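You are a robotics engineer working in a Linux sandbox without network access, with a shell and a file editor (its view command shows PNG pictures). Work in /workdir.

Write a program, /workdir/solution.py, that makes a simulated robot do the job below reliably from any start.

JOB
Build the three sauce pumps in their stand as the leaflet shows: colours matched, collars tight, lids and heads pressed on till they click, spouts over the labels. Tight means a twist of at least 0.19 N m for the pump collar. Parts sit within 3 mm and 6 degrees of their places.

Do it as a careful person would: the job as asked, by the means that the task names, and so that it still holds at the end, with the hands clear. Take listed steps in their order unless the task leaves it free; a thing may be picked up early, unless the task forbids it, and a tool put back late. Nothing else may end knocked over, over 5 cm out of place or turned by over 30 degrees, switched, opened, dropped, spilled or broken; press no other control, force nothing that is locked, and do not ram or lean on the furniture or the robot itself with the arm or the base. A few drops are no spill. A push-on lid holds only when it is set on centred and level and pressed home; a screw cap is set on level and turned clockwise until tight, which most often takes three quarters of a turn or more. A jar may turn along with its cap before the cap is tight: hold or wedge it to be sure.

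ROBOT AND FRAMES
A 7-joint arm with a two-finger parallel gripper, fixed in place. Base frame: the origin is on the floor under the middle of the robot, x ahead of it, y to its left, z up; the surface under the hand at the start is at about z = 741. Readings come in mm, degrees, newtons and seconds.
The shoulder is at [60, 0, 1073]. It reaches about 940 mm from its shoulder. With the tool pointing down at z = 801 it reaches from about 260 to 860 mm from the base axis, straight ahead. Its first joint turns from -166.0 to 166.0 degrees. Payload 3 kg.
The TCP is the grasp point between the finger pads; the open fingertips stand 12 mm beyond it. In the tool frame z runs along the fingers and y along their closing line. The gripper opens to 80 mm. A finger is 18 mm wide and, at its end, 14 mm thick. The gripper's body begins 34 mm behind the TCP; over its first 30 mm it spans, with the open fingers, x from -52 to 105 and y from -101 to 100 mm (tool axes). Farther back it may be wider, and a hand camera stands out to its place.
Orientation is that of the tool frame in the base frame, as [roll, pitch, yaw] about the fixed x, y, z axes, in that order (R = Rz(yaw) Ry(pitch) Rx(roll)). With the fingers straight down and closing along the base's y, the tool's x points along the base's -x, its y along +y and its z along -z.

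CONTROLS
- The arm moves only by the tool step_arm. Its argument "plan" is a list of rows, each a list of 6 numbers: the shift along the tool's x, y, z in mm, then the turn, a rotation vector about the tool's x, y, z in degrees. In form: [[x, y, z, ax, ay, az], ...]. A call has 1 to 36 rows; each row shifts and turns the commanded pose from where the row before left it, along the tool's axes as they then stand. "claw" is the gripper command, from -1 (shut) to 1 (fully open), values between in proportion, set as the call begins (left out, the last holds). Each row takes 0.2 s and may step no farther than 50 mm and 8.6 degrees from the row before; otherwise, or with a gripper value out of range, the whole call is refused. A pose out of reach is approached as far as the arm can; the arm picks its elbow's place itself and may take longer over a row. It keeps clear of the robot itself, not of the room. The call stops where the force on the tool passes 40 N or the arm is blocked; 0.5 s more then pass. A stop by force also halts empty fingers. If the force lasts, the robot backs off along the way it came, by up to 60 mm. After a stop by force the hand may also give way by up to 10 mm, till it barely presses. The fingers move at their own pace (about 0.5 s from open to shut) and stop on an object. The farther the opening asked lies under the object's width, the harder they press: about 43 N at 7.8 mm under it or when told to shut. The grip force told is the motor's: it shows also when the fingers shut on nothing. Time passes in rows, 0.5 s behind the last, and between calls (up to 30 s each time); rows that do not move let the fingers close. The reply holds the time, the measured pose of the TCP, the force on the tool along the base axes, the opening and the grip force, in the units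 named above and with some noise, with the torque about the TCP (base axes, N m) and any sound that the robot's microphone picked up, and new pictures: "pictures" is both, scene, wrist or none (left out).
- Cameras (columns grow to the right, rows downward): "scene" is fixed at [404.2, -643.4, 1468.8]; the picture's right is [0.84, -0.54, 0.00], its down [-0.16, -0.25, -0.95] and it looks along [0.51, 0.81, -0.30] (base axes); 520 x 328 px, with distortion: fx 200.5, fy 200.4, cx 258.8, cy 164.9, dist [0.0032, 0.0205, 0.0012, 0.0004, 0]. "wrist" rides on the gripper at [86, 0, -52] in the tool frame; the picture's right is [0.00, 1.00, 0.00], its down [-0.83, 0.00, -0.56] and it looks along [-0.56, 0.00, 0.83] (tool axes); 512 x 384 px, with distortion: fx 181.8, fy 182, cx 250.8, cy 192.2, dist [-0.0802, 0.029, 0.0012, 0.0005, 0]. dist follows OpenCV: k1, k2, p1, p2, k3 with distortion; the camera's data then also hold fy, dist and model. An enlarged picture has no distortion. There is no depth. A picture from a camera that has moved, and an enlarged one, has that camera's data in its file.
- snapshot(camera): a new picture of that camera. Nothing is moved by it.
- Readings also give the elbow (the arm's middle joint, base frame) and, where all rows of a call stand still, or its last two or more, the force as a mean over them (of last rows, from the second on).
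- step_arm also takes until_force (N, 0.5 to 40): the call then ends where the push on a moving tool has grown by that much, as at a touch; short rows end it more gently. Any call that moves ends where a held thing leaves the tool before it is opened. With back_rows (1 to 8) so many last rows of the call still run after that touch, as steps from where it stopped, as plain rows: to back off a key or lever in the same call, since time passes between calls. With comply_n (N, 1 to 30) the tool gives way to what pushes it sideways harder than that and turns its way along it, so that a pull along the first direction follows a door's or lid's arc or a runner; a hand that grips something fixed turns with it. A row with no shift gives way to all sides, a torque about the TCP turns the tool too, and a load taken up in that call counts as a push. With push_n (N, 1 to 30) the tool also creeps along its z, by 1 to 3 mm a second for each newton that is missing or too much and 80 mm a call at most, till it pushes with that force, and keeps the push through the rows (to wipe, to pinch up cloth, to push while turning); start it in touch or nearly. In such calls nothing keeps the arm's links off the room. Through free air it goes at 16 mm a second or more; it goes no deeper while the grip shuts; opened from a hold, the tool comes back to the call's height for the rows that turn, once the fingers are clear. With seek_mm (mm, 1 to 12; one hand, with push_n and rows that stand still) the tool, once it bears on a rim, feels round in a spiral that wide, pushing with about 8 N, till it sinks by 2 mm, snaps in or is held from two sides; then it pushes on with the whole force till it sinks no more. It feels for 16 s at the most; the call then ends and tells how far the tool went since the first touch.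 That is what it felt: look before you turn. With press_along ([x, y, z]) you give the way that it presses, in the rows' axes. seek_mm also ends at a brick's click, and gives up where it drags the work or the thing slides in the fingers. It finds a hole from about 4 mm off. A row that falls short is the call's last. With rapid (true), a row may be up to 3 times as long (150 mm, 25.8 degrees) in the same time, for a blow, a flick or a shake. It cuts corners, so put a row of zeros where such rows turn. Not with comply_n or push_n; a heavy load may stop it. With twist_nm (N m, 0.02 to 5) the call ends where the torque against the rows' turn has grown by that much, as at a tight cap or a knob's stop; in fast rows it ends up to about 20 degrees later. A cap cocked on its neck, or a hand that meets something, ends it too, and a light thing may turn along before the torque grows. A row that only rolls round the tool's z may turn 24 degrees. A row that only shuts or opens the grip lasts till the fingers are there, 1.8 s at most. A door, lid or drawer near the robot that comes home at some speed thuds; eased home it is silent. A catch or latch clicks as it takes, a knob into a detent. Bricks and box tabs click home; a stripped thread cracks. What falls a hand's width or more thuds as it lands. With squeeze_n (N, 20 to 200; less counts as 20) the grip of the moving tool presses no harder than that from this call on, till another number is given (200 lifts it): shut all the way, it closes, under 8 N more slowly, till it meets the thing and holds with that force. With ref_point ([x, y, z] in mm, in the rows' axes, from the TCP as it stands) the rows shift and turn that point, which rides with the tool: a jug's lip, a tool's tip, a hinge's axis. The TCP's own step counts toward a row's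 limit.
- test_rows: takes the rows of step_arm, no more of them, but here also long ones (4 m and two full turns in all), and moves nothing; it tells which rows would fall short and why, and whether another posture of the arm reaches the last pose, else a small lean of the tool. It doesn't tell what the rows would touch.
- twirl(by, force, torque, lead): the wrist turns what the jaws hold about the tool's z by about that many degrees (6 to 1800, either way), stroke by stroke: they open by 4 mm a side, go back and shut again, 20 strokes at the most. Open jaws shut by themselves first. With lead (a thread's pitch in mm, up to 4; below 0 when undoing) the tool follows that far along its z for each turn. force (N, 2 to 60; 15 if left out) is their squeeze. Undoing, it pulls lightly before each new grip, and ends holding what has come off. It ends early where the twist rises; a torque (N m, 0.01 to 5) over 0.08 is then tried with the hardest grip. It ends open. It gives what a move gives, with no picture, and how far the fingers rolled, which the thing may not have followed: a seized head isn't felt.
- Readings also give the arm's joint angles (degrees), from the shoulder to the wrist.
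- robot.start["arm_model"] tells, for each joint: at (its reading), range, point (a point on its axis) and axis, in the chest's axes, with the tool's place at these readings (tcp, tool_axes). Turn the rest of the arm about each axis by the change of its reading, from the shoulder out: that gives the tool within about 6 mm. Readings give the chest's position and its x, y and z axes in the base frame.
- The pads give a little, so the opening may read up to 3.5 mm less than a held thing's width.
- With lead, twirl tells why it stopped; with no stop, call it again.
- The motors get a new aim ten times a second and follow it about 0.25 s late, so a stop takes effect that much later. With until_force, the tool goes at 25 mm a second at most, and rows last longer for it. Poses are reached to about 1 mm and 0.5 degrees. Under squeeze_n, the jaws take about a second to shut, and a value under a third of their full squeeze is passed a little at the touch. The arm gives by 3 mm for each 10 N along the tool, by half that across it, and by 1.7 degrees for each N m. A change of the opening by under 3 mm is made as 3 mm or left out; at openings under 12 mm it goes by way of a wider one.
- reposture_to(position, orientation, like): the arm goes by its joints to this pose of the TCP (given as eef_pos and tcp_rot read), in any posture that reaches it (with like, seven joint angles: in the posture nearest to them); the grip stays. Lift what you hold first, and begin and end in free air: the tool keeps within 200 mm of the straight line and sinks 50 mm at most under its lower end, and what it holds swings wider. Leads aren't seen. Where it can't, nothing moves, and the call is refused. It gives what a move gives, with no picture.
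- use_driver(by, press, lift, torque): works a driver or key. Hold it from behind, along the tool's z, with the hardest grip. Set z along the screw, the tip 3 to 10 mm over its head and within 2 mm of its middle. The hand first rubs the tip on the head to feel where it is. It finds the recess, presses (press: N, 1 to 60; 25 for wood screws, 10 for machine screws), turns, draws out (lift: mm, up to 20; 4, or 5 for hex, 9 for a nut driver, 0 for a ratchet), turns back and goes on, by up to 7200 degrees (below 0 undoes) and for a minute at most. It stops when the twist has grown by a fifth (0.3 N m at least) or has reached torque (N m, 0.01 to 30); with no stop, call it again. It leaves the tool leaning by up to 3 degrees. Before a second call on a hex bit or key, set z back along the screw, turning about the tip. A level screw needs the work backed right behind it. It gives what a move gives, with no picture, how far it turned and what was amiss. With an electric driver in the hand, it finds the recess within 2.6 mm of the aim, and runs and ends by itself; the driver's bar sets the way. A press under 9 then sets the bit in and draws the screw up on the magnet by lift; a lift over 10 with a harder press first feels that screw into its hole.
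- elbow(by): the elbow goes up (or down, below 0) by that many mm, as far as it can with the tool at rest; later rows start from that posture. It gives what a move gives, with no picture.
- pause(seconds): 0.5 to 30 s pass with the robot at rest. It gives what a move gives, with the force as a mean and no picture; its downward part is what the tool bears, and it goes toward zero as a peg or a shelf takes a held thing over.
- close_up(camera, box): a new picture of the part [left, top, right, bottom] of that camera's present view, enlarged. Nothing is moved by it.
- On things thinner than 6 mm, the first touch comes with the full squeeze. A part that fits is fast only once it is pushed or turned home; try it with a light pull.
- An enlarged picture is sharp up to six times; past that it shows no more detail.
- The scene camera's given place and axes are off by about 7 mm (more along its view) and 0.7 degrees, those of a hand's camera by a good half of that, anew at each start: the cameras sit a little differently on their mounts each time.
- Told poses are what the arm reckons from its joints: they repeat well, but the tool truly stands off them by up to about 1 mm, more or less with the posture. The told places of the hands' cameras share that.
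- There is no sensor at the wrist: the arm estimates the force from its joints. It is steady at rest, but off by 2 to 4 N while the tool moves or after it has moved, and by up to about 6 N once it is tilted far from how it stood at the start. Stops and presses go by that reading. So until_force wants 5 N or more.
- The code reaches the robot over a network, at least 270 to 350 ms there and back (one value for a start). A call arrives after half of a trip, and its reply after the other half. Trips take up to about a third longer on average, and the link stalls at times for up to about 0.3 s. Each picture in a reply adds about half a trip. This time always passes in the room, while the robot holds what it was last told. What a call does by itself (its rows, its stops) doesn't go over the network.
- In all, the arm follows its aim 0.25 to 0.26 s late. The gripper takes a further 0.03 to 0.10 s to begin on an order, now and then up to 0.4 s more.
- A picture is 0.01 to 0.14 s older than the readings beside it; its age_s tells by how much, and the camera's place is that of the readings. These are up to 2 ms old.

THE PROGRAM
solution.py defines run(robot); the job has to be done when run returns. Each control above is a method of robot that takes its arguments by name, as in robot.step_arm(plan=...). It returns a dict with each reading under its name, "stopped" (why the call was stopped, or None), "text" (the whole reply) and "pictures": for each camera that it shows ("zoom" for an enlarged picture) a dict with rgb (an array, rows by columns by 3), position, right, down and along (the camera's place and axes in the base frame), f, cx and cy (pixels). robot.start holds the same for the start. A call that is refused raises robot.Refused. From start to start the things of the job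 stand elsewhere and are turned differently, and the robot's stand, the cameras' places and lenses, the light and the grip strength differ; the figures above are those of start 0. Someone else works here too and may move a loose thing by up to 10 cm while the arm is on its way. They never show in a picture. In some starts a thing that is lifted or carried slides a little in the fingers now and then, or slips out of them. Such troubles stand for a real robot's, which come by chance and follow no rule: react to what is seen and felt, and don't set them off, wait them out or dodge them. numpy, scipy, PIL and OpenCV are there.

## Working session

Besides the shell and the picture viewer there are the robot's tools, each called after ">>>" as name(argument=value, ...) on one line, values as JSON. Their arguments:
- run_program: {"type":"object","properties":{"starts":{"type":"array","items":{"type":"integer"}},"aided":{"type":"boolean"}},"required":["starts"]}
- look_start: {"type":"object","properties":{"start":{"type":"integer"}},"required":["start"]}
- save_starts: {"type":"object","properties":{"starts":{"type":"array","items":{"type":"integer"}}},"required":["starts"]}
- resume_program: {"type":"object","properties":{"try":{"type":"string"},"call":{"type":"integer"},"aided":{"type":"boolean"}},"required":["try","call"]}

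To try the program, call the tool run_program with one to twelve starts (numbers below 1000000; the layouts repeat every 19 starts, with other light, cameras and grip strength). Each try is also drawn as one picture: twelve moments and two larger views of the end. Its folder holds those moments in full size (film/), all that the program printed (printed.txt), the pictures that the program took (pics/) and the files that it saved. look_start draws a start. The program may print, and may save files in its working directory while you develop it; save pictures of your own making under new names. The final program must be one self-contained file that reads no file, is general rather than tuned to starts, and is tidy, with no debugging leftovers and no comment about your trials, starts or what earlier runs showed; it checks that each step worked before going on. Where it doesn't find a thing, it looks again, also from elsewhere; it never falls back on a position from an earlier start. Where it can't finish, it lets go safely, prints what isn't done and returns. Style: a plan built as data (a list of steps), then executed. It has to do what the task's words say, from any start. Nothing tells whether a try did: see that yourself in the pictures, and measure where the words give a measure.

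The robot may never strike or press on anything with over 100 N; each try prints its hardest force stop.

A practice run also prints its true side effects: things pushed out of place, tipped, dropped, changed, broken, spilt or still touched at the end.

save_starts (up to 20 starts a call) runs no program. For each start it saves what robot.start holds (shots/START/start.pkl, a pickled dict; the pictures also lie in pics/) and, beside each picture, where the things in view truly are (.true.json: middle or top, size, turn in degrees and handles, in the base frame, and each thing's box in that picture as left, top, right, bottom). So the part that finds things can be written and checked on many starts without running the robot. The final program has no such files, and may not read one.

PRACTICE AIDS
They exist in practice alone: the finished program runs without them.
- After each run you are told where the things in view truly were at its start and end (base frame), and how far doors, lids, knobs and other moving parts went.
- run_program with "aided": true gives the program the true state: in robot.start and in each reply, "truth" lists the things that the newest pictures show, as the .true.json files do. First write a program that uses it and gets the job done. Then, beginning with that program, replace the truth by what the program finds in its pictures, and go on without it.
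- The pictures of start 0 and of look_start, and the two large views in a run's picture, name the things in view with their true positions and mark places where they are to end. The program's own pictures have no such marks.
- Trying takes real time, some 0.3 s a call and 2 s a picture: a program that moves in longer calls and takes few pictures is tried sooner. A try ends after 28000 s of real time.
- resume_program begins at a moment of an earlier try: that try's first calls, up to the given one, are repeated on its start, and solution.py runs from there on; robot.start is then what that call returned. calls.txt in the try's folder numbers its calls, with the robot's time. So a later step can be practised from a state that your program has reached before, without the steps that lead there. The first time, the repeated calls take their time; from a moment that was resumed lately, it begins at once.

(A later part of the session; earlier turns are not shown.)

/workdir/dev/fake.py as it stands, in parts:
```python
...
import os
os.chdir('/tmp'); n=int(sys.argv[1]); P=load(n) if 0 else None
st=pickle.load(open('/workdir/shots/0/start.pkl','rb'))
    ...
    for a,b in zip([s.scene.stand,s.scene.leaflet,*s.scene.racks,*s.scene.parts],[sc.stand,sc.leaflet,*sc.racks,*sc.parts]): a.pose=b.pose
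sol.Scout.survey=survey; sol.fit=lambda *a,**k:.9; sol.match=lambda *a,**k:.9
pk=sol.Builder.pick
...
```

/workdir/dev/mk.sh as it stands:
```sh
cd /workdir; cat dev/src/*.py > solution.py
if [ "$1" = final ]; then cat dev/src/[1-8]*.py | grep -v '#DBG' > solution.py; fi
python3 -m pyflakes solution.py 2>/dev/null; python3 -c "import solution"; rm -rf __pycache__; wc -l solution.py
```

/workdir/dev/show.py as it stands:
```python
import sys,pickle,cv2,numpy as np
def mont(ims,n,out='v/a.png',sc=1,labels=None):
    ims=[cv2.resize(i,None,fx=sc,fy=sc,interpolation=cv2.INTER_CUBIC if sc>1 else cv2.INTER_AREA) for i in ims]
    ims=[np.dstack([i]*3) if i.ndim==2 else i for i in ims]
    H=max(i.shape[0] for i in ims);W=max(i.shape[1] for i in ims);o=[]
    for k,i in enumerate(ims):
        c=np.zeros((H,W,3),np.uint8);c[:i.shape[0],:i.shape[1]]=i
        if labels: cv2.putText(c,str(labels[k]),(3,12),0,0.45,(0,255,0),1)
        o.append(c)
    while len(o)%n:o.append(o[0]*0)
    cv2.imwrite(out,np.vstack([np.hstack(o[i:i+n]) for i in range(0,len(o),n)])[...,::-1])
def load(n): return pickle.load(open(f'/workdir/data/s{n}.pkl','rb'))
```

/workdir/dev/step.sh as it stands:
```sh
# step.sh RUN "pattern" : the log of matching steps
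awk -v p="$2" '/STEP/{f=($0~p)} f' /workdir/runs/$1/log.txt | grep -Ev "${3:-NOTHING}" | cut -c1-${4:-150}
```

```bash
cd /workdir/dev && sed -i 's/sol.match=lambda \*a,\*\*k:.9/sol.match=lambda *a,**k:.9; sol.coloured=lambda *a:1/' fake.py && sed -i "s#os.chdir('/tmp'); n=int(sys.argv\[1\])#n=int(sys.argv[1]); os.makedirs(f'/tmp/fk{n}',exist_ok=True); os.chdir(f'/tmp/fk{n}')#" fake.py && cat off.py par.sh && nproc && sh mk.sh && (for n in $(seq 0 18); do echo $n; done | xargs -P 4 -I{} sh -c 'python3 fake.py {} > /tmp/fk{}.out 2>&1'); for n in $(seq 0 18); do echo "$n: $(tr '\n' ' ' < /tmp/fk$n.out | cut -c1-200) unreach $(grep -c UNREACH /tmp/fk$n/log.txt) $(tail -1 /tmp/fk$n/log.txt) | $(grep ' grasp' /tmp/fk$n/log.txt | awk '$3>12{printf "%s ",$3}') aside $(grep -c 'STEP set_aside' /tmp/fk$n/log.txt)"; done
```

```text
import sys,glob,pickle,json
sys.path.insert(0,'/workdir/dev')
from show import mont,load
src=''.join(open(f).read() for f in sorted(glob.glob('/workdir/dev/src/*.py')))
open('/tmp/sol.py','w').write(src); sys.path.insert(0,'/tmp')
from sol import *
import sol
np.set_printoptions(precision=2,suppress=True,linewidth=170)
def tool(p):
    T=np.eye(4);T[:3,:3]=p['R'];T[:3,3]=p['p'];return T
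def views(P,mount,gap=80):
    out=[]; L=Lens(); L.mount=mount
    for p in P:
        v=View(p,tool(p),p.get('gap',gap),L); v.tag=p['tag']; v.truth=p.get('truth'); out.append(v)
    return out
def truths(P):
    out=[]
    for p in P:
        for t in p.get('truth') or []:
            if not any(o['name']==t['name'] and np.linalg.norm(np.subtract(o['centre'],t['centre']))<8 for o in out): out.append(t)
    return out
def thing_of(t):
    w=t['name'].split(); kind=w[-1]; sauce=w[0] if w[0] in SAUCES else None
    T=pose((*t['centre'][:2],t['foot_top_z'][0]),(0,0,t['yaw']))
    if kind=='head': T=T@pose((0,23,0))
    return Thing(kind,sauce,T)
def draw(v,things,others=(),sc=1,col=(0,255,0)):
    im=cv2.resize(v.rgb,None,fx=sc,fy=sc,interpolation=cv2.INTER_CUBIC)
    for t in things:
        pts,px,n=v.outline(t,[o for o in [*things,*others] if o is not t],4)
        for u in px: cv2.circle(im,tuple(np.round(((u+.5)*sc-.5)*16).astype(int).tolist()),12,col,-1,cv2.LINE_AA,4)
    return im
def scene(n):
    sc=Scene(); sc.table,sc.top,L=pickle.load(open(f'/workdir/data/scene{n}.pkl','rb'))
    for t,(k,s,p) in zip([sc.stand,sc.leaflet,*sc.racks,*sc.parts],L): t.pose=p
    return sc
export OMP_NUM_THREADS=1 OPENBLAS_NUM_THREADS=1
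(python3 $1 0 1 2 3 4 5 6 7 8 > /tmp/o1 2>&1 & python3 $1 9 10 11 12 13 14 15 16 17 18 > /tmp/o2 2>&1; wait; cat /tmp/o1 /tmp/o2)
2
1764 solution.py
0: The three pumps are built. 2126 608  unreach 0  608 END real 19.24 cpu 9.04 | 12.50 22.93  aside 0
1: The three pumps are built. 2152 610  unreach 0  610 END real 23.41 cpu 12.32 | 19.25 39.74  aside 0
2: The three pumps are built. 2119 608  unreach 0  608 END real 11.40 cpu 5.46 |  aside 0
3: The three pumps are built. 2116 612  unreach 0  612 END real 25.04 cpu 12.09 | 32.52  aside 0
4: The three pumps are built. 2149 608  unreach 0  608 END real 28.77 cpu 13.52 | 12.75 30.39  aside 0
5: The three pumps are built. 2274 625  unreach 0  625 END real 23.70 cpu 11.51 | 13.00 30.54 16.86 22.77 19.83  aside 1
6: The three pumps are built. 2085 609  unreach 0  609 END real 16.31 cpu 7.49 | 17.15 17.95  aside 0
7: The three pumps are built. 2186 612  unreach 0  612 END real 30.15 cpu 14.88 | 17.00 14.25 37.71  aside 0
8: The three pumps are built. 2134 612  unreach 0  612 END real 35.06 cpu 16.74 | 17.21 37.85  aside 0
9: The three pumps are built. 2261 608  unreach 2  608 END real 28.66 cpu 13.98 | 17.00 46.21 14.25 29.35 12.60  aside 0
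10: The three pumps are built. 2159 608  unreach 24  608 END real 17.56 cpu 9.40 | 37.00 12.25 16.05 15.59 20.24  aside 0
11: The three pumps are built. 2139 612  unreach 0  612 END real 34.56 cpu 15.37 | 12.75 14.00 36.70  aside 0
12: The three pumps are built. 2149 608  unreach 0  608 END real 30.85 cpu 18.74 | 17.00 34.96 28.92  aside 0
13: The three pumps are built. 2130 612  unreach 0  612 END real 13.96 cpu 6.24 | 12.54  aside 0
14: The three pumps are built. 2147 612  unreach 0  612 END real 35.86 cpu 16.51 | 21.81 23.37  aside 0
15: The three pumps are built. 2263 627  unreach 0  627 END real 27.08 cpu 13.91 | 36.75 55.48  aside 1
16: The three pumps are built. 2202 608  unreach 0  608 END real 16.10 cpu 7.88 | 19.00 30.63  aside 0
17: The three pumps are built. 2105 608  unreach 0  608 END real 12.94 cpu 6.38 | 18.50  aside 0
18: The three pumps are built. 2164 616  unreach 0  616 END real 18.23 cpu 17.40 | 13.25 34.09 32.35  aside 0
```

```bash
cd /workdir; grep -B3 -A1 UNREACH /tmp/fk9/log.txt | cut -c1-150 | head -12; grep -E "UNREACH|STEP" /tmp/fk10/log.txt | grep -B1 UNREACH | cut -c1-120 | head -30; for n in 1 5 7 8 9 10 11 12 14 15 16 18; do echo "$n $(grep ' grasp' runs/021_start$n/log.txt | awk '$3>12{printf "%s ",$3}')"; done
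```

```text
 236    > step_arm [''] 41
 236 lower 0 0 False [0.02 0.08 0.00] [0.0 0.0 20.0]
 237    > step_arm [''] 56.00
 238 UNREACH [687.4 51.6 889.4 1.3 -0.7 30.0] 715.69
 238 UNREACH [694.9 51.7 902.4 1.3 -0.7 30.0] 724.00
 238    > step_arm [''] 56.00
 184 STEP install plunger mustard
 188 UNREACH [289.5 18.2 900.6 39.9 -0.0 0.0] 204.48
 188 UNREACH [289.5 18.2 895.7 39.9 -0.0 0.0] 203.71
 188 UNREACH [289.5 18.2 890.9 39.9 -0.0 0.0] 203.05
 188 UNREACH [289.5 18.2 886.0 39.9 -0.0 0.0] 202.51
 188 UNREACH [289.5 18.2 881.1 39.9 -0.0 0.0] 202.08
 188 UNREACH [289.5 18.2 876.2 39.9 -0.0 0.0] 201.78
 188 UNREACH [289.5 18.2 871.4 39.9 -0.0 0.0] 201.59
 188 UNREACH [289.5 18.2 866.5 39.9 -0.0 0.0] 201.51
 190 UNREACH [289.5 18.2 866.5 39.9 -0.0 0.0] 201.51
 191 UNREACH [289.5 18.2 862.7 39.9 -0.0 0.0] 201.54
 191 UNREACH [289.5 18.2 858.9 39.9 -0.0 0.0] 201.64
 191 UNREACH [289.5 18.2 855.1 39.9 -0.0 0.0] 201.81
 191 UNREACH [289.5 18.2 851.3 39.9 -0.0 0.0] 202.05
 191 UNREACH [289.5 18.2 847.5 39.9 -0.0 0.0] 202.37
 191 UNREACH [289.5 18.2 843.7 39.9 -0.0 0.0] 202.75
 191 UNREACH [289.5 18.2 839.9 39.9 -0.0 0.0] 203.21
 191 UNREACH [289.5 18.2 836.1 39.9 -0.0 0.0] 203.73
 191 UNREACH [289.5 18.2 832.3 40.0 -0.0 0.0] 204.33
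 191 UNREACH [289.5 18.2 828.5 40.0 -0.0 0.0] 204.99
 192 UNREACH [289.5 18.2 828.5 40.0 -0.0 0.0] 204.99
 193 UNREACH [289.5 18.2 836.5 40.0 -0.0 0.0] 203.68
 193 UNREACH [289.5 18.2 844.5 40.0 -0.0 0.0] 202.68
 193 UNREACH [289.5 18.2 852.5 40.0 -0.0 0.0] 201.99
 193 UNREACH [289.5 18.2 860.5 40.0 -0.0 0.0] 201.62
1 19.25 41.76 41.12 101.07 93.58 22.50 
5 13.00 31.17 23.62 16.53 19.99 
7 17.00 14.25 37.39 
8 17.00 37.85 
9 17.00 42.55 14.25 14.25 17.44 29.35 
10 37.00 12.25 17.08 15.28 20.11 
11 12.75 14.25 36.51 
12 17.00 32.87 31.31 
14 19.68 21.96 
15 36.75 56.72 
16 19.00 30.65 
18 13.25 35.28 32.35 
```

>>> run_program(starts=[1,18,10,16,12,9], aided=true)

```text
start 1: the program ran to its end; ended at 1013 s after 632 calls; force stops 0; side effects: none; picture: runs/022_start1/film.png
truly, at the start (base frame, mm): sauce stand middle [541.0, 507.0, 759.0], turned -63.0 degrees; tomato jar middle [310.0, 833.0, 783.0], turned -9.0 degrees; pump barrel middle [182.0, 429.0, 793.0], turned 12.0 degrees; pump plunger middle [521.0, 186.0, 788.0], turned -57.0 degrees; mustard jar middle [260.0, 593.0, 783.0], turned -42.0 degrees; pump barrel middle [354.0, 340.0, 793.0], turned -35.0 degrees; pump plunger middle [554.0, 135.0, 788.0], turned -57.0 degrees; barbecue jar middle [166.0, 652.0, 783.0], turned -178.0 degrees; pump barrel middle [385.0, 696.0, 793.0], turned 57.0 degrees; pump plunger middle [587.0, 85.0, 788.0], turned -57.0 degrees; tomato jar lid middle [689.0, 24.0, 748.0], turned 150.0 degrees; pump collar middle [383.0, 413.0, 748.0], turned -48.0 degrees; tomato pump head middle [419.0, 272.0, 747.0], turned 56.0 degrees; mustard jar lid middle [725.0, 297.0, 748.0], turned -38.0 degrees; pump collar middle [615.0, 230.0, 748.0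], turned -145.0 degrees; mustard pump head middle [320.0, 502.0, 747.0], turned -127.0 degrees
truly, at the end (base frame, mm): sauce stand middle [541.0, 508.0, 759.0], turned -63.0 degrees; tomato jar middle [491.0, 607.0, 789.0], turned -149.0 degrees; pump plunger middle [593.0, 412.0, 854.0], turned 63.0 degrees; mustard jar middle [542.0, 509.0, 789.0], turned 57.0 degrees; pump barrel middle [593.0, 412.0, 808.0], turned 44.0 degrees; pump plunger middle [541.0, 509.0, 854.0], turned 146.0 degrees; barbecue jar middle [592.0, 411.0, 789.0], turned -133.0 degrees; tomato jar lid middle [491.0, 607.0, 843.0], turned 11.0 degrees; pump collar middle [491.0, 607.0, 856.0], turned 114.0 degrees; tomato pump head middle [471.0, 596.0, 902.0], turned -62.0 degrees; mustard jar lid middle [542.0, 509.0, 843.0], turned 136.0 degrees; pump collar middle [542.0, 509.0, 856.0], turned 47.0 degrees; mustard pump head middle [520.0, 498.0, 902.0], turned -63.0 degrees; barbecue jar lid middle [592.0, 411.0, 843.0], turned -134.0 degrees; pump collar middle [592.0, 411.0, 856.0], turned 68.0 degrees; barbecue pump head middle [572.0, 402.0, 902.0], turned -64.0 degrees
The three pumps are built.

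start 18: the program ran to its end; ended at 1234 s after 817 calls; force stops 1, the hardest at 44 N; side effects: none; picture: runs/022_start18/film.png
truly, at the start (base frame, mm): sauce stand middle [672.0, 104.0, 761.0], turned -80.0 degrees; tomato jar middle [733.0, 522.0, 785.0], turned -50.0 degrees; pump barrel middle [452.0, 501.0, 794.0], turned 146.0 degrees; pump plunger middle [484.0, -52.0, 790.0], turned -80.0 degrees; mustard jar middle [583.0, 337.0, 785.0], turned 166.0 degrees; pump barrel middle [574.0, 483.0, 794.0], turned -120.0 degrees; pump plunger middle [495.0, -111.0, 790.0], turned -80.0 degrees; barbecue jar middle [773.0, 342.0, 785.0], turned -97.0 degrees; pump barrel middle [388.0, 508.0, 794.0], turned 119.0 degrees; pump plunger middle [506.0, -170.0, 790.0], turned -80.0 degrees; tomato jar lid middle [642.0, -265.0, 750.0], turned -160.0 degrees; pump collar middle [463.0, 189.0, 750.0], turned -104.0 degrees; tomato pump head middle [817.0, 111.0, 749.0], turned -13.0 degrees; mustard jar lid middle [845.0, -75.0, 750.0], turned 107.0 degrees; pump collar middle [668.0, -153.0, 750.0], turned -53.0 degrees; mustard pump head middle [463.0, 50.0, 749.0], turned 126.0 degrees
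truly, at the end (base frame, mm): sauce stand middle [674.0, 104.0, 761.0], turned -80.0 degrees; tomato jar middle [656.0, 214.0, 791.0], turned 118.0 degrees; pump barrel middle [675.0, 105.0, 810.0], turned -158.0 degrees; pump plunger middle [694.0, -4.0, 856.0], turned 92.0 degrees; mustard jar middle [675.0, 105.0, 791.0], turned -165.0 degrees; pump plunger middle [675.0, 105.0, 856.0], turned 19.0 degrees; barbecue jar middle [694.0, -3.0, 791.0], turned 53.0 degrees; pump plunger middle [655.0, 213.0, 856.0], turned 57.0 degrees; tomato jar lid middle [656.0, 214.0, 845.0], turned -7.0 degrees; pump collar middle [694.0, -3.0, 858.0], turned 32.0 degrees; tomato pump head middle [632.0, 209.0, 903.0], turned -79.0 degrees; mustard jar lid middle [675.0, 105.0, 845.0], turned -150.0 degrees; pump collar middle [656.0, 214.0, 858.0], turned 80.0 degrees; mustard pump head middle [652.0, 100.0, 903.0], turned -79.0 degrees; barbecue jar lid middle [694.0, -3.0, 845.0], turned -143.0 degrees; pump collar middle [675.0, 105.0, 858.0], turned 100.0 degrees
Setback: the collar doesn't get tight
Setback: the collar doesn't get tight
The three pumps are built.

start 10: the program ran to its end; ended at 1080 s after 673 calls; force stops 0; side effects: none; picture: runs/022_start10/film.png
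truly, at the start (base frame, mm): sauce stand middle [583.0, 286.0, 772.0], turned -88.0 degrees; tomato jar middle [549.0, 767.0, 796.0], turned 117.0 degrees; pump barrel middle [436.0, 408.0, 805.0], turned -142.0 degrees; pump plunger middle [335.0, 90.0, 801.0], turned -78.0 degrees; mustard jar middle [452.0, 523.0, 796.0], turned 19.0 degrees; pump barrel middle [289.0, 480.0, 805.0], turned 179.0 degrees; pump plunger middle [347.0, 31.0, 801.0], turned -78.0 degrees; barbecue jar middle [697.0, 540.0, 796.0], turned 130.0 degrees; pump barrel middle [349.0, 690.0, 805.0], turned -3.0 degrees; pump plunger middle [359.0, -27.0, 801.0], turned -78.0 degrees; tomato jar lid middle [376.0, -137.0, 761.0], turned -49.0 degrees; pump collar middle [453.0, 237.0, 761.0], turned 17.0 degrees; tomato pump head middle [348.0, 286.0, 759.0], turned -80.0 degrees; mustard jar lid middle [506.0, -50.0, 761.0], turned 76.0 degrees; pump collar middle [472.0, 332.0, 761.0], turned 59.0 degrees; mustard pump head middle [462.0, 163.0, 759.0], turned -98.0 degrees
truly, at the end (base frame, mm): sauce stand middle [584.0, 287.0, 772.0], turned -88.0 degrees; tomato jar middle [581.0, 398.0, 802.0], turned 162.0 degrees; pump barrel middle [581.0, 398.0, 821.0], turned -164.0 degrees; pump plunger middle [585.0, 288.0, 867.0], turned 110.0 degrees; mustard jar middle [585.0, 287.0, 802.0], turned 170.0 degrees; barbecue jar middle [588.0, 178.0, 802.0], turned 104.0 degrees; pump plunger middle [580.0, 397.0, 867.0], turned -29.0 degrees; tomato jar lid middle [581.0, 398.0, 856.0], turned 11.0 degrees; pump collar middle [588.0, 178.0, 869.0], turned 48.0 degrees; tomato pump head middle [557.0, 396.0, 914.0], turned -87.0 degrees; mustard jar lid middle [585.0, 287.0, 856.0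], turned -90.0 degrees; pump collar middle [581.0, 398.0, 869.0], turned 67.0 degrees; mustard pump head middle [562.0, 287.0, 914.0], turned -88.0 degrees; barbecue jar lid middle [588.0, 178.0, 856.0], turned 133.0 degrees; pump collar middle [585.0, 287.0, 869.0], turned -89.0 degrees; barbecue pump head middle [565.0, 176.0, 914.0], turned -87.0 degrees
The three pumps are built.

start 16: the program ran to its end; ended at 1063 s after 664 calls; force stops 0; side effects: none; picture: runs/022_start16/film.png
truly, at the start (base frame, mm): sauce stand middle [479.0, 500.0, 756.0], turned -50.0 degrees; tomato jar middle [238.0, 849.0, 780.0], turned -60.0 degrees; pump barrel middle [347.0, 751.0, 789.0], turned -152.0 degrees; pump plunger middle [436.0, 180.0, 785.0], turned -30.0 degrees; mustard jar middle [22.0, 713.0, 780.0], turned -23.0 degrees; pump barrel middle [231.0, 412.0, 789.0], turned -179.0 degrees; pump plunger middle [488.0, 150.0, 785.0], turned -30.0 degrees; barbecue jar middle [263.0, 697.0, 780.0], turned -150.0 degrees; pump barrel middle [137.0, 755.0, 789.0], turned -89.0 degrees; pump plunger middle [540.0, 120.0, 785.0], turned -30.0 degrees; tomato jar lid middle [607.0, 231.0, 745.0], turned -50.0 degrees; pump collar middle [604.0, 554.0, 745.0], turned 27.0 degrees; tomato pump head middle [280.0, 366.0, 744.0], turned -51.0 degrees; mustard jar lid middle [711.0, 340.0, 745.0], turned -38.0 degrees; pump collar middle [551.0, 628.0, 745.0], turned -18.0 degrees; mustard pump head middle [341.0, 319.0, 744.0], turned -169.0 degrees
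truly, at the end (base frame, mm): sauce stand middle [480.0, 501.0, 756.0], turned -50.0 degrees; tomato jar middle [408.0, 585.0, 786.0], turned -60.0 degrees; mustard jar middle [481.0, 502.0, 786.0], turned 43.0 degrees; pump plunger middle [481.0, 502.0, 851.0], turned 113.0 degrees; barbecue jar middle [552.0, 418.0, 786.0], turned -25.0 degrees; pump plunger middle [408.0, 584.0, 851.0], turned 12.0 degrees; tomato jar lid middle [408.0, 585.0, 840.0], turned -4.0 degrees; pump collar middle [481.0, 502.0, 853.0], turned -10.0 degrees; tomato pump head middle [390.0, 569.0, 899.0], turned -49.0 degrees; mustard jar lid middle [481.0, 502.0, 840.0], turned 85.0 degrees; pump collar middle [408.0, 585.0, 853.0], turned -147.0 degrees; mustard pump head middle [463.0, 487.0, 899.0], turned -50.0 degrees; barbecue jar lid middle [552.0, 418.0, 840.0], turned -79.0 degrees; pump collar middle [552.0, 418.0, 853.0], turned -80.0 degrees; sauce pump leaflet middle [643.0, 765.0, 866.0], turned -43.0 degrees; barrel drying block middle [156.0, 553.0, 748.0], turned -48.0 degrees
The three pumps are built.

start 12: the program ran to its end; ended at 999 s after 645 calls; force stops 1, the hardest at 44 N; side effects: none; picture: runs/022_start12/film.png
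truly, at the start (base frame, mm): sauce stand middle [517.0, 463.0, 773.0], turned -36.0 degrees; tomato jar middle [119.0, 647.0, 797.0], turned -18.0 degrees; pump barrel middle [295.0, 686.0, 806.0], turned -114.0 degrees; pump plunger middle [553.0, 225.0, 802.0], turned -37.0 degrees; mustard jar middle [255.0, 599.0, 797.0], turned -37.0 degrees; pump barrel middle [96.0, 465.0, 806.0], turned -165.0 degrees; pump plunger middle [601.0, 188.0, 802.0], turned -37.0 degrees; barbecue jar middle [472.0, 672.0, 797.0], turned -47.0 degrees; pump barrel middle [344.0, 757.0, 806.0], turned 18.0 degrees; pump plunger middle [649.0, 152.0, 802.0], turned -37.0 degrees; tomato jar lid middle [692.0, 266.0, 762.0], turned -177.0 degrees; pump collar middle [460.0, 342.0, 762.0], turned -138.0 degrees; tomato pump head middle [356.0, 394.0, 761.0], turned 33.0 degrees; mustard jar lid middle [813.0, 344.0, 762.0], turned 114.0 degrees; pump collar middle [304.0, 491.0, 762.0], turned 59.0 degrees; mustard pump head middle [625.0, 549.0, 761.0], turned 86.0 degrees
truly, at the end (base frame, mm): sauce stand middle [518.0, 464.0, 773.0], turned -36.0 degrees; tomato jar middle [430.0, 530.0, 803.0], turned 21.0 degrees; pump barrel middle [607.0, 401.0, 822.0], turned 20.0 degrees; pump plunger middle [607.0, 401.0, 868.0], turned 129.0 degrees; mustard jar middle [519.0, 465.0, 803.0], turned -18.0 degrees; pump plunger middle [519.0, 466.0, 868.0], turned 74.0 degrees; barbecue jar middle [607.0, 401.0, 803.0], turned 104.0 degrees; pump plunger middle [430.0, 531.0, 868.0], turned 76.0 degrees; tomato jar lid middle [430.0, 530.0, 857.0], turned -139.0 degrees; pump collar middle [607.0, 401.0, 870.0], turned 7.0 degrees; tomato pump head middle [416.0, 512.0, 915.0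], turned -36.0 degrees; mustard jar lid middle [519.0, 465.0, 857.0], turned -137.0 degrees; pump collar middle [430.0, 530.0, 870.0], turned 95.0 degrees; mustard pump head middle [509.0, 444.0, 915.0], turned -24.0 degrees; barbecue jar lid middle [607.0, 401.0, 857.0], turned -54.0 degrees; pump collar middle [519.0, 465.0, 870.0], turned -43.0 degrees
The three pumps are built.

start 9: the program ran to its end; ended at 771 s after 441 calls; force stops 3, the hardest at 61 N; side effects: pump collar mustard is still touched; picture: runs/022_start9/film.png
truly, at the start (base frame, mm): sauce stand middle [546.0, 441.0, 763.0], turned -51.0 degrees; tomato jar middle [499.0, 683.0, 787.0], turned 36.0 degrees; pump barrel middle [188.0, 473.0, 796.0], turned -106.0 degrees; pump plunger middle [471.0, 216.0, 792.0], turned -50.0 degrees; mustard jar middle [314.0, 718.0, 787.0], turned 101.0 degrees; pump barrel middle [163.0, 675.0, 796.0], turned 157.0 degrees; pump plunger middle [509.0, 170.0, 792.0], turned -50.0 degrees; barbecue jar middle [608.0, 553.0, 787.0], turned -49.0 degrees; pump barrel middle [313.0, 544.0, 796.0], turned -9.0 degrees; pump plunger middle [548.0, 124.0, 792.0], turned -50.0 degrees; tomato jar lid middle [628.0, 172.0, 752.0], turned -141.0 degrees; pump collar middle [665.0, 459.0, 752.0], turned 155.0 degrees; tomato pump head middle [317.0, 309.0, 750.0], turned -149.0 degrees; mustard jar lid middle [738.0, 287.0, 752.0], turned 97.0 degrees; pump collar middle [352.0, 372.0, 752.0], turned -25.0 degrees; mustard pump head middle [409.0, 271.0, 750.0], turned -42.0 degrees
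truly, at the end (base frame, mm): sauce stand middle [546.0, 441.0, 763.0], turned -51.0 degrees; tomato jar middle [895.0, 217.0, 779.0], turned 90.0 degrees; pump barrel middle [614.0, 356.0, 812.0], turned -143.0 degrees; pump plunger middle [614.0, 357.0, 858.0], turned -38.0 degrees; mustard jar middle [548.0, 438.0, 799.0], turned 106.0 degrees; pump barrel middle [787.0, 205.0, 768.0], turned 89.0 degrees; pump plunger middle [557.0, 426.0, 863.0], turned -19.0 degrees; barbecue jar middle [615.0, 357.0, 793.0], turned -73.0 degrees; pump barrel middle [551.0, 434.0, 817.0], turned -31.0 degrees; pump plunger middle [715.0, 193.0, 757.0], turned -111.0 degrees; tomato jar lid middle [841.0, 213.0, 781.0], turned -94.0 degrees; pump collar middle [665.0, 459.0, 752.0], turned 155.0 degrees; tomato pump head middle [317.0, 309.0, 750.0], turned -149.0 degrees; mustard jar lid middle [555.0, 429.0, 852.0], turned 30.0 degrees; pump collar middle [742.0, 197.0, 938.0], turned -123.0 degrees; mustard pump head middle [409.0, 271.0, 750.0], turned -42.0 degrees
Setback: the arm fell short of its aim
Setback: the plunger is not where it was
Setback: the plunger is not where it was
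Setback: the plunger is not where it was
Setback: the plunger is not where it was
Setback: the plunger is not where it was
Setback: the plunger is not where it was
Setback: the plunger is not where it was
Setback: the plunger is not where it was
Setback: the plunger is not where it was
Setback: the plunger is not where it was
Setback: the plunger is not where it was
Setback: the arm fell short of its aim
Setback: the arm fell short of its aim
Setback: stopped in row 14: the force on the tool passed its limit at 60 N (the readings are from after the stop); the commanded pose is now the measured one
Setback: stopped in row 9: the force on the tool passed its limit at 61 N (the readings are from after the stop); the commanded pose is now the measured one
Setback: the arm fell short of its aim
Setback: the arm fell short of its aim
Setback: the arm fell short of its aim
Setback: the arm fell short of its aim
Setback: the arm fell short of its aim
Setback: stopped in row 9: the force on the tool passed its limit at 40 N (the readings are from after the stop); the commanded pose is now the measured one
Setback: the arm fell short of its aim
Setback: there is no room to put the collar down
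Not done: install of the tomato collar
Not done: tighten of the tomato collar
Not done: install of the mustard collar
Not done: tighten of the mustard collar
Not done: install of the barbecue collar
Not done: tighten of the barbecue collar
Not done: install of the barbecue head
Not done: aim_spout of the barbecue head
Not done: install of the tomato head
Not done: aim_spout of the tomato head
Not done: install of the mustard head
Not done: aim_spout of the mustard head
```

```bash
cd /workdir; awk '/STEP install collar/{f=1} f' runs/022_start9/log.txt | grep -v true | head -30 | cut -c1-260; n=$(grep -m1 "STEP install collar" runs/022_start9/log.txt | awk '{print $1}'); awk -v n=$n '$1>=n-2 && $1<=n+24' runs/022_start9/moves.txt | cut -c1-250
```

```text
 267 STEP install collar tomato
 267 grasp 45.95 12.13 1 [859.0 19.2 760.2 190.0 5.2 -29.5]
 270 confirm True [871.3 283.6 739.2] [0.47 0.47] 0.00
 272 confirm True [870.8 283.4 739.2] [-0.54 -0.20] 0.00
 275 closed 41.20 [0.70 -0.20 -0.30]
 277 grip 44 0.84 [-10.0 -0.1 19.3] [-0.15 -0.05 -0.09] [0.02 -0.09 0.03]
 279 grip 1 0.92 [-10.4 0.0 19.6] [-0.36 0.07 0.29] [-0.09 0.02 0.00]
 279 pump tomato lid 0.88 [-0.34 -0.22 0.05] 94.99
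 279 pump barrel 1.00 [-0.17 -0.30 -0.03] 16.41 0.00
 282 lower 0 0 False [-0.11 -0.19 0.17] [-0.6 0.3 1.8]
 284 lower 0 0 True [0.3 0.5 10.4] [-1.2 -0.20 1.3]
 286    > step_arm ['out of reach, approached as far as the arm can: row 4 (row 4: the arm is stretched; short by 10.0 mm and 0.0 d'] 56.30
 286 PRINT Setback: the arm fell short of its aim
 287 grasp 48.54 4.05 1 [671.9 51.6 873.5 0.0 -0.0 18.0]
 290 confirm True [477.2 527.1 852.5] [-0.21 0.62] 0.30
 292 confirm True [477.1 527.1 852.5] [-0.11 0.03] 0.30
 295 closed 41.40 [-0.2 -0.4 2.0]
 297 grip 44 0.76 [-6.5 -0.1 19.9] [0.51 -0.13 -0.36] [0.10 -0.33 0.25]
 299 grip 44 0.73 [-6.5 -0.1 19.9] [0.05 0.01 0.00] [-0.04 0.18 -0.03]
 299 pump tomato lid 0.39 [0.7 2.4 -0.5] 94.48
 299 PRINT Setback: the plunger is not where it was
 302 grip 44 0.73 [-6.4 -0.1 20.0] [0.05 0.01 0.00] [-0.12 -0.03 -0.00]
 302 pump tomato lid 0.38 [1.1 2.7 -0.6] 94.41
 302 PRINT Setback: the plunger is not where it was
 305 grip 44 0.74 [-6.4 -0.1 20.0] [0.04 -0.02 0.01] [0.06 0.14 -0.01]
 305 pump tomato lid 0.38 [0.8 3.3 -0.5] 94.45
 305 PRINT Setback: the plunger is not where it was
 308 grip 44 0.73 [-6.5 -0.1 20.0] [-0.09 -0.00 0.01] [0.07 -0.13 -0.00]
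 308 pump tomato lid 0.37 [0.9 3.2 -0.6] 94.38
 308 PRINT Setback: the plunger is not where it was
265 step_arm 1 {'claw': -0.30000000000000004} 461.2 [614.7, 357.4, 885.4] [179.8, 0.8, -139.1] F[-0.6, 0.5, 1.4] T[-0.1, -0.04, 0.07] 27.7 q[40.4, 31.9, -8.5, 102.4, 6.7, 45.4, -12.4]
266 step_arm 4 {} 462.9 [614.1, 356.9, 930.7] [179.8, 0.8, -139.0] F[0.3, 1.3, -1.5] T[-0.17, 0.15, -0.12] 27.7 q[40.5, 27.7, -8.7, 101.7, 5.7, 50.2, -11.8]
268 step_arm 25 {'claw': 1} 469.8 [783.7, 234.2, 933.7] [-179.8, -29.8, 29.2] F[0.5, -1.2, 1.4] T[-0.03, -0.1, -0.08] 79.8 q[-4.5, 38.7, 23.9, 98.2, -18.6, 17.6, -182.0]
271 step_arm 33 {'until_force': 7.0} 478.4 [853.8, 273.8, 793.6] [-179.8, -29.8, 29.2] F[-0.1, 1.4, 0.9] T[-0.04, -0.27, -0.12] 79.8 q[5.9, 67.8, 18.2, 65.8, -19.7, 19.9, -183.6]
273 step_arm 1 {'claw': 0.3999999999999999} 480.2 [853.9, 273.6, 793.8] [-179.8, -29.8, 29.1] F[-0.1, 1.4, 0.9] T[-0.04, -0.26, -0.12] 55.8 q[5.9, 67.8, 18.2, 65.8, -19.7, 19.9, -183.6]
274 step_arm 10 {'until_force': 7.0} 483.0 [870.1, 282.4, 761.1] [-179.9, -30.2, 29.2] F[0.7, -0.2, -0.3] T[0.07, -0.15, -0.15] 55.8 q[8.3, 77.7, 18.6, 51.8, -19.2, 23.3, -185.7]
275 step_arm 1 {'claw': -1.0} 484.8 [870.0, 282.2, 760.9] [-180.0, -30.2, 29.2] F[0.7, -0.2, -0.3] T[0.07, -0.15, -0.14] 41.2 q[8.3, 77.7, 18.6, 51.9, -19.3, 23.3, -185.7]
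276 step_arm 4 {} 486.4 [869.7, 283.2, 792.3] [180.0, -30.1, 29.3] F[-1.9, 0.4, -0.4] T[-0.04, -0.34, -0.19] 41.2 q[7.4, 72.7, 18.9, 56.5, -19.6, 23.8, -184.6]
278 step_arm 26 {} 493.6 [477.4, 525.4, 961.9] [-179.8, -30.5, -126.8] F[-1.5, 1.2, 0.4] T[-0.23, 0.03, 0.18] 41.2 q[52.7, 55.6, -1.9, 46.3, 0.4, 108.6, -2.0]
280 step_arm 13 {'until_force': 7.0} 497.6 [477.3, 525.8, 900.3] [-179.8, -30.4, -126.8] F[0.4, 0.0, 0.1] T[-0.12, 0.15, 0.12] 41.2 q[52.6, 57.3, -1.5, 52.3, 0.2, 100.8, -1.8]
281 step_arm 1 {'until_force': 7.0} 498.6 [477.9, 526.8, 898.1] [179.7, -30.0, -127.1] F[-1.1, -1.0, 1.2] T[-0.05, -0.02, 0.14] 41.2 q[52.4, 57.4, -1.4, 52.4, 0.7, 100.3, -1.5]
282 step_arm 3 {'until_force': 7.0} 500.1 [477.8, 526.7, 891.5] [179.8, -30.1, -127.1] F[-0.6, 0.3, 1.8] T[-0.18, 0.06, 0.21] 41.2 q[52.4, 57.7, -1.4, 52.8, 0.6, 99.6, -1.5]
283 step_arm 1 {'until_force': 7.0} 501.1 [477.8, 526.7, 891.8] [179.8, -30.0, -127.1] F[-0.6, 0.2, 1.9] T[-0.17, 0.05, 0.21] 41.2 q[52.4, 57.7, -1.4, 52.8, 0.6, 99.5, -1.5]
284 step_arm 10 {'until_force': 7.0} 503.9 [478.0, 527.1, 874.7] [179.9, -30.0, -127.1] F[-1.2, -0.2, 1.3] T[-0.16, 0.08, 0.13] 41.2 q[52.4, 58.9, -1.2, 53.1, 0.5, 98.0, -1.4]
285 step_arm 1 {'claw': 0.3999999999999999} 505.1 [478.0, 527.1, 874.7] [179.9, -30.0, -127.1] F[-1.3, -0.4, 0.5] T[-0.13, 0.12, 0.11] 56.3 q[52.4, 58.9, -1.2, 53.1, 0.5, 98.0, -1.4]
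286 step_arm 4 {} 506.7 [489.0, 540.9, 904.5] [179.9, -29.9, -127.2] F[0.3, 1.4, -0.1] T[-0.3, 0.3, 0.14] 56.3 q[52.0, 71.8, -1.0, 25.3, 0.4, 112.8, -1.3]
287 step_arm 4 {} 508.4 [480.1, 529.5, 934.2] [179.9, -30.1, -127.1] F[-0.5, 1.1, -0.7] T[-0.36, 0.24, 0.12] 56.3 q[52.4, 57.5, -1.4, 46.9, 0.5, 105.6, -1.5]
288 step_arm 4 {'claw': 1} 511.2 [489.4, 542.3, 933.7] [179.9, -17.8, -128.4] F[-1.2, 0.3, 1.1] T[-0.11, -0.07, 0.04] 80.0 q[52.4, 46.2, -1.3, 66.8, 1.0, 84.7, -0.5]
291 step_arm 5 {'until_force': 7.0} 514.2 [483.9, 536.3, 910.2] [179.9, -17.8, -128.4] F[-0.3, 1.9, -1.1] T[-0.36, 0.19, 0.1] 80.0 q[52.4, 45.6, -1.2, 71.4, 0.9, 80.7, -0.4]
```

```bash
cd /workdir; sh dev/step.sh 022_start12 "mustard head" NOTHING 200
```

```text
 603 STEP install mustard head mustard
 603 grasp 31.23 11.92 1 [772.8 45.4 767.0 138.8 -4.5 4.0]
 606 confirm True [601.9 550.0 749.3] [-1.2 0.04] 0.00
 606       true mustard pump head [625.0, 549.0] [750.0, 772.0] yaw 86.00 tilt 0
 608 confirm True [601.8 550.1 749.3] [-0.06 0.07] 0.00
 608       true mustard pump head [625.0, 549.0] [750.0, 772.0] yaw 86.00 tilt 0
 611 closed 29.30 [-2.5 -1.1 3.1]
 613 grip 1 0.91 [2.0 -0.5 18.1] [1.4 -0.48 -1.1] [2.9 2.2 -0.6]
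 615 grip 1 0.91 [1.3 -0.5 18.5] [-0.69 -0.05 0.41] [0.0 -0.8 3.2]
 615 pump mustard lid 0.87 [0.5 -1.9 0.8] 95.35
 615 pump plunger 0.80 [0.02 -0.02 -0.02] 71.99 0.16
 615 pump collar 0.95 [0.5 0.8 -1.8] 107.07 0.05
 615       true mustard jar [519.0, 466.0] [756.0, 851.0] yaw -18.00 tilt 0
 615       true pump plunger [519.0, 466.0] [822.0, 915.0] yaw 62.00 tilt 0
 615       true pump barrel [519.0, 466.0] [766.0, 879.0] yaw 79.00 tilt 0
 615       true mustard jar lid [519.0, 466.0] [845.0, 870.0] yaw -137.00 tilt 0
 615       true mustard pump head [504.0, 449.0] [938.0, 965.0] yaw -39.00 tilt 3
 617 grip 1 0.91 [1.4 -0.5 18.5] [0.05 0.02 -0.02] [-0.12 0.09 -0.02]
 617 pump mustard lid 0.84 [0.04 0.20 0.20] 95.55
 617 pump plunger 0.70 [-0.17 0.10 -0.07] 72.12 0.20
 617 pump collar 0.93 [0.52 0.83 -0.19] 107.08 0.07
 617       true mustard jar [519.0, 466.0] [756.0, 851.0] yaw -18.00 tilt 0
 617       true pump plunger [519.0, 466.0] [822.0, 915.0] yaw 62.00 tilt 0
 617       true pump barrel [519.0, 466.0] [766.0, 879.0] yaw 79.00 tilt 0
 617       true mustard jar lid [519.0, 466.0] [845.0, 870.0] yaw -137.00 tilt 0
 617       true mustard pump head [505.0, 446.0] [939.0, 964.0] yaw -36.00 tilt 2
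 620 lower 0 0 True [0.4 0.7 13.5] [-0.9 -0.3 3.2]
 621    > step_arm ['heard: snap'] 28.90
 621 press 22 [1.7 0.8 -0.9] [-1.3 0.2 3.1] True
 625 seat 0.63 0.46 0.00 -0.31
 625       true mustard jar [519.0, 465.0] [756.0, 851.0] yaw -18.00 tilt 0
 625       true pump plunger [519.0, 466.0] [822.0, 915.0] yaw 74.00 tilt 0
 625       true pump barrel [519.0, 466.0] [766.0, 879.0] yaw 80.00 tilt 0
 625       true mustard jar lid [519.0, 465.0] [845.0, 870.0] yaw -137.00 tilt 0
 625       true mustard pump head [509.0, 444.0] [903.0, 927.0] yaw -24.00 tilt 2
 625 STEP aim_spout mustard head mustard
```

View /workdir/runs/022_start9/film.png

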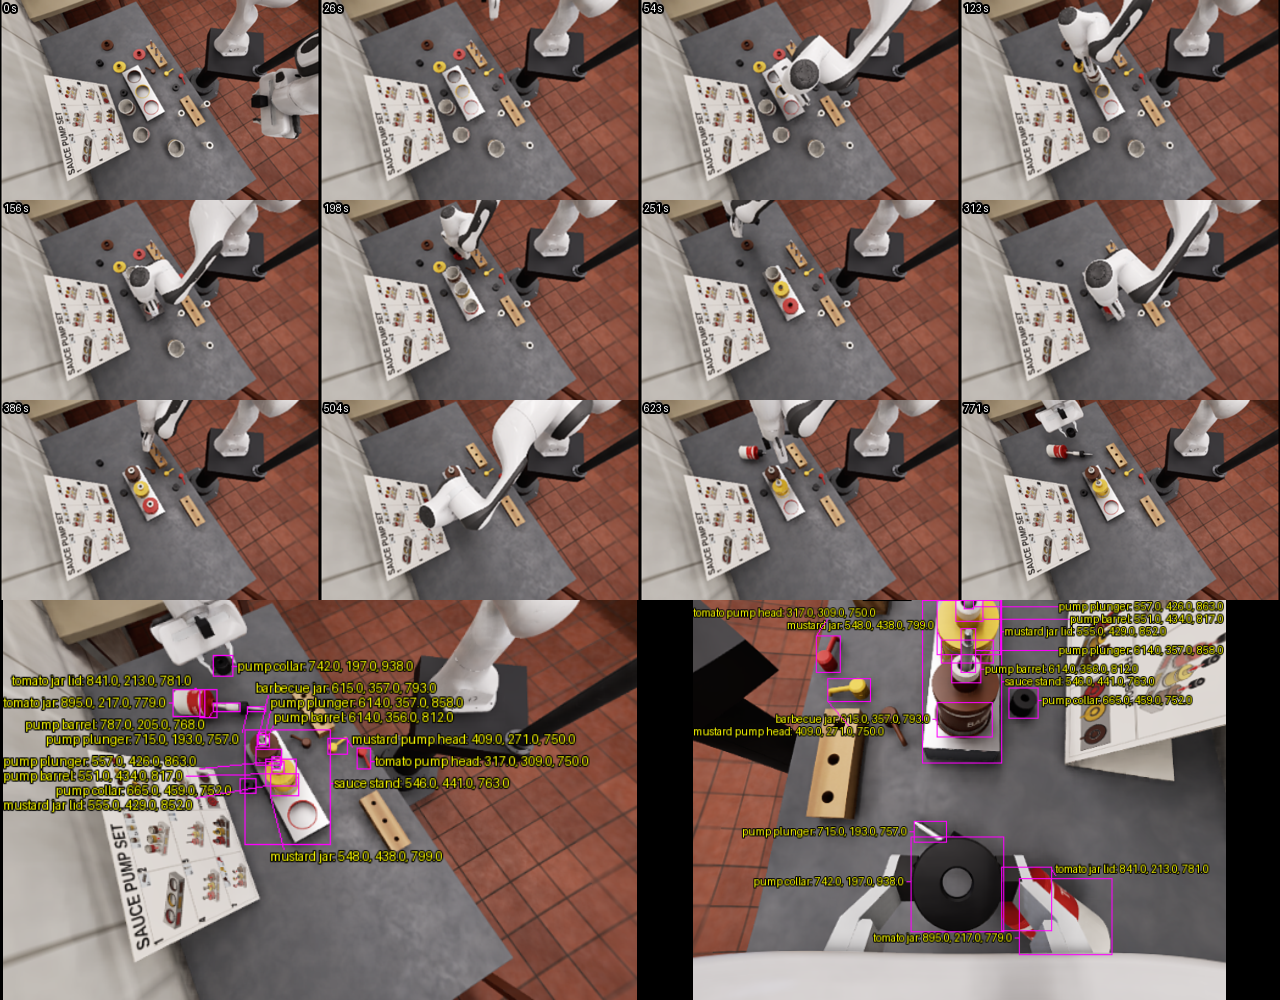

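```bash
cd /workdir; awk '$1>=616 && $1<=625' runs/022_start12/moves.txt | cut -c1-190; cd dev; cat dbg.py; python3 dbg.py 022_start12 613 617 625
```

```text
616 step_arm 1 {} 952.0 [519.1, 464.8, 960.3] [177.1, 1.7, -116.1] F[-0.3, 1.4, 0.5] T[-0.24, -0.24, 0.0] 28.9 q[33.3, 24.8, 12.7, 102.2, -2.5, 53.0, -17.6]
618 step_arm 5 {'until_force': 7.0} 954.4 [518.7, 464.4, 938.5] [177.2, 1.7, -116.1] F[-0.1, 0.6, 0.0] T[-0.18, -0.24, 0.29] 28.9 q[33.4, 26.3, 12.6, 103.2, -3.0, 50.3, -17.4]
619 step_arm 1 {'until_force': 7.0} 955.4 [519.9, 465.7, 936.3] [177.2, 1.8, -115.6] F[-1.3, -0.5, 0.4] T[0.19, -0.5, 0.26] 28.9 q[33.4, 26.8, 12.6, 102.8, -3.1, 50.3, -17.8]
620 step_arm 7 {'until_force': 7.0} 957.2 [519.8, 466.1, 931.4] [177.2, 1.8, -115.6] F[-0.9, -0.3, 3.2] T[0.09, -0.51, 0.24] 28.9 q[33.4, 27.3, 12.6, 102.9, -3.2, 49.8, -17.8]
621 step_arm 24 {'until_force': 22} 961.4 [521.1, 466.2, 922.0] [177.5, 2.2, -115.6] F[-1.3, 0.2, 3.1] T[-0.1, -0.31, 0.16] 28.9 q[33.5, 28.0, 12.5, 103.4, -3.7, 48.1, -17.6]
622 step_arm 1 {} 962.5 [521.1, 466.4, 922.1] [177.5, 2.2, -115.5] F[-2.6, 0.6, 2.7] T[-0.21, -0.51, 0.17] 28.9 q[33.5, 28.0, 12.5, 103.3, -3.7, 48.1, -17.6]
623 step_arm 1 {'claw': 0.10000000000000009} 963.7 [521.4, 466.8, 921.0] [177.5, 2.1, -115.5] F[-1.7, 0.6, 0.4] T[-0.04, -0.46, 0.22] 43.7 q[33.5, 28.2, 12.4, 103.1, -3.8, 48.1, -17.5]
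624 step_arm 3 {} 965.1 [522.4, 464.1, 966.5] [177.5, 2.1, -115.5] F[-0.3, 1.2, -1.5] T[-0.11, -0.31, 0.03] 43.7 q[32.8, 24.4, 13.1, 101.9, -2.9, 53.2, -18.1]
from off import *
from PIL import Image
def snaps(run): return pickle.load(open(glob.glob(f'/workdir/runs/{run}/snaps.pkl')[0],'rb'))
def picfile(run,n):
    calls=[int(l.split()[0]) for l in open(f'/workdir/runs/{run}/calls.txt') if l.split()[3] in ('snapshot','close_up')]
    fs=sorted((g for g in glob.glob(f'/workdir/runs/{run}/pics/*.png') if '/000_' not in g),key=lambda g:int(g.split('/')[-1].split('_')[0]))
    return fs[calls.index(n)]
def restore(run,s):
    f=picfile(run,s['pic'])
    p=json.load(open(f[:-3]+'json')); p['rgb']=np.array(Image.open(f).convert('RGB'))
    L=Lens(); L.mount=s['mount']; L.grey=s['grey']; v=View(p,s['tool'],s['gap'],L)
    sc=Scene(); sc.table,sc.top=s['table'],s['top']
    for t,(P,pump) in zip([sc.stand,sc.leaflet,*sc.racks,*sc.parts],s['things']): t.pose,t.pump=P,pump
    sc.held=None if s['held'] is None else sc.parts[s['held']]
    return v,sc
def at(run,n):
    S=snaps(run); n=max(s['pic'] for s in S if s['pic']<=n); return restore(run,[s for s in S if s['pic']==n][-1])
if __name__=='__main__':
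    ims=[]
    for a in sys.argv[1:]:
        if '_' in a: run=a; continue
        v,sc=at(run,abs(int(a))); im=draw(v,[t for t in sc.others() if t.kind!='leaflet'] if int(a)>0 else [],sc=1.25)
        cv2.putText(im,f'{run} {a}',(4,16),0,.55,(0,255,255),2); ims.append(im)
    k=min(3,len(ims))
    while len(ims)%k: ims.append(ims[0]*0)
    cv2.imwrite('/workdir/v/a.png',np.vstack([np.hstack(ims[i:i+k]) for i in range(0,len(ims),k)])[...,::-1])
```

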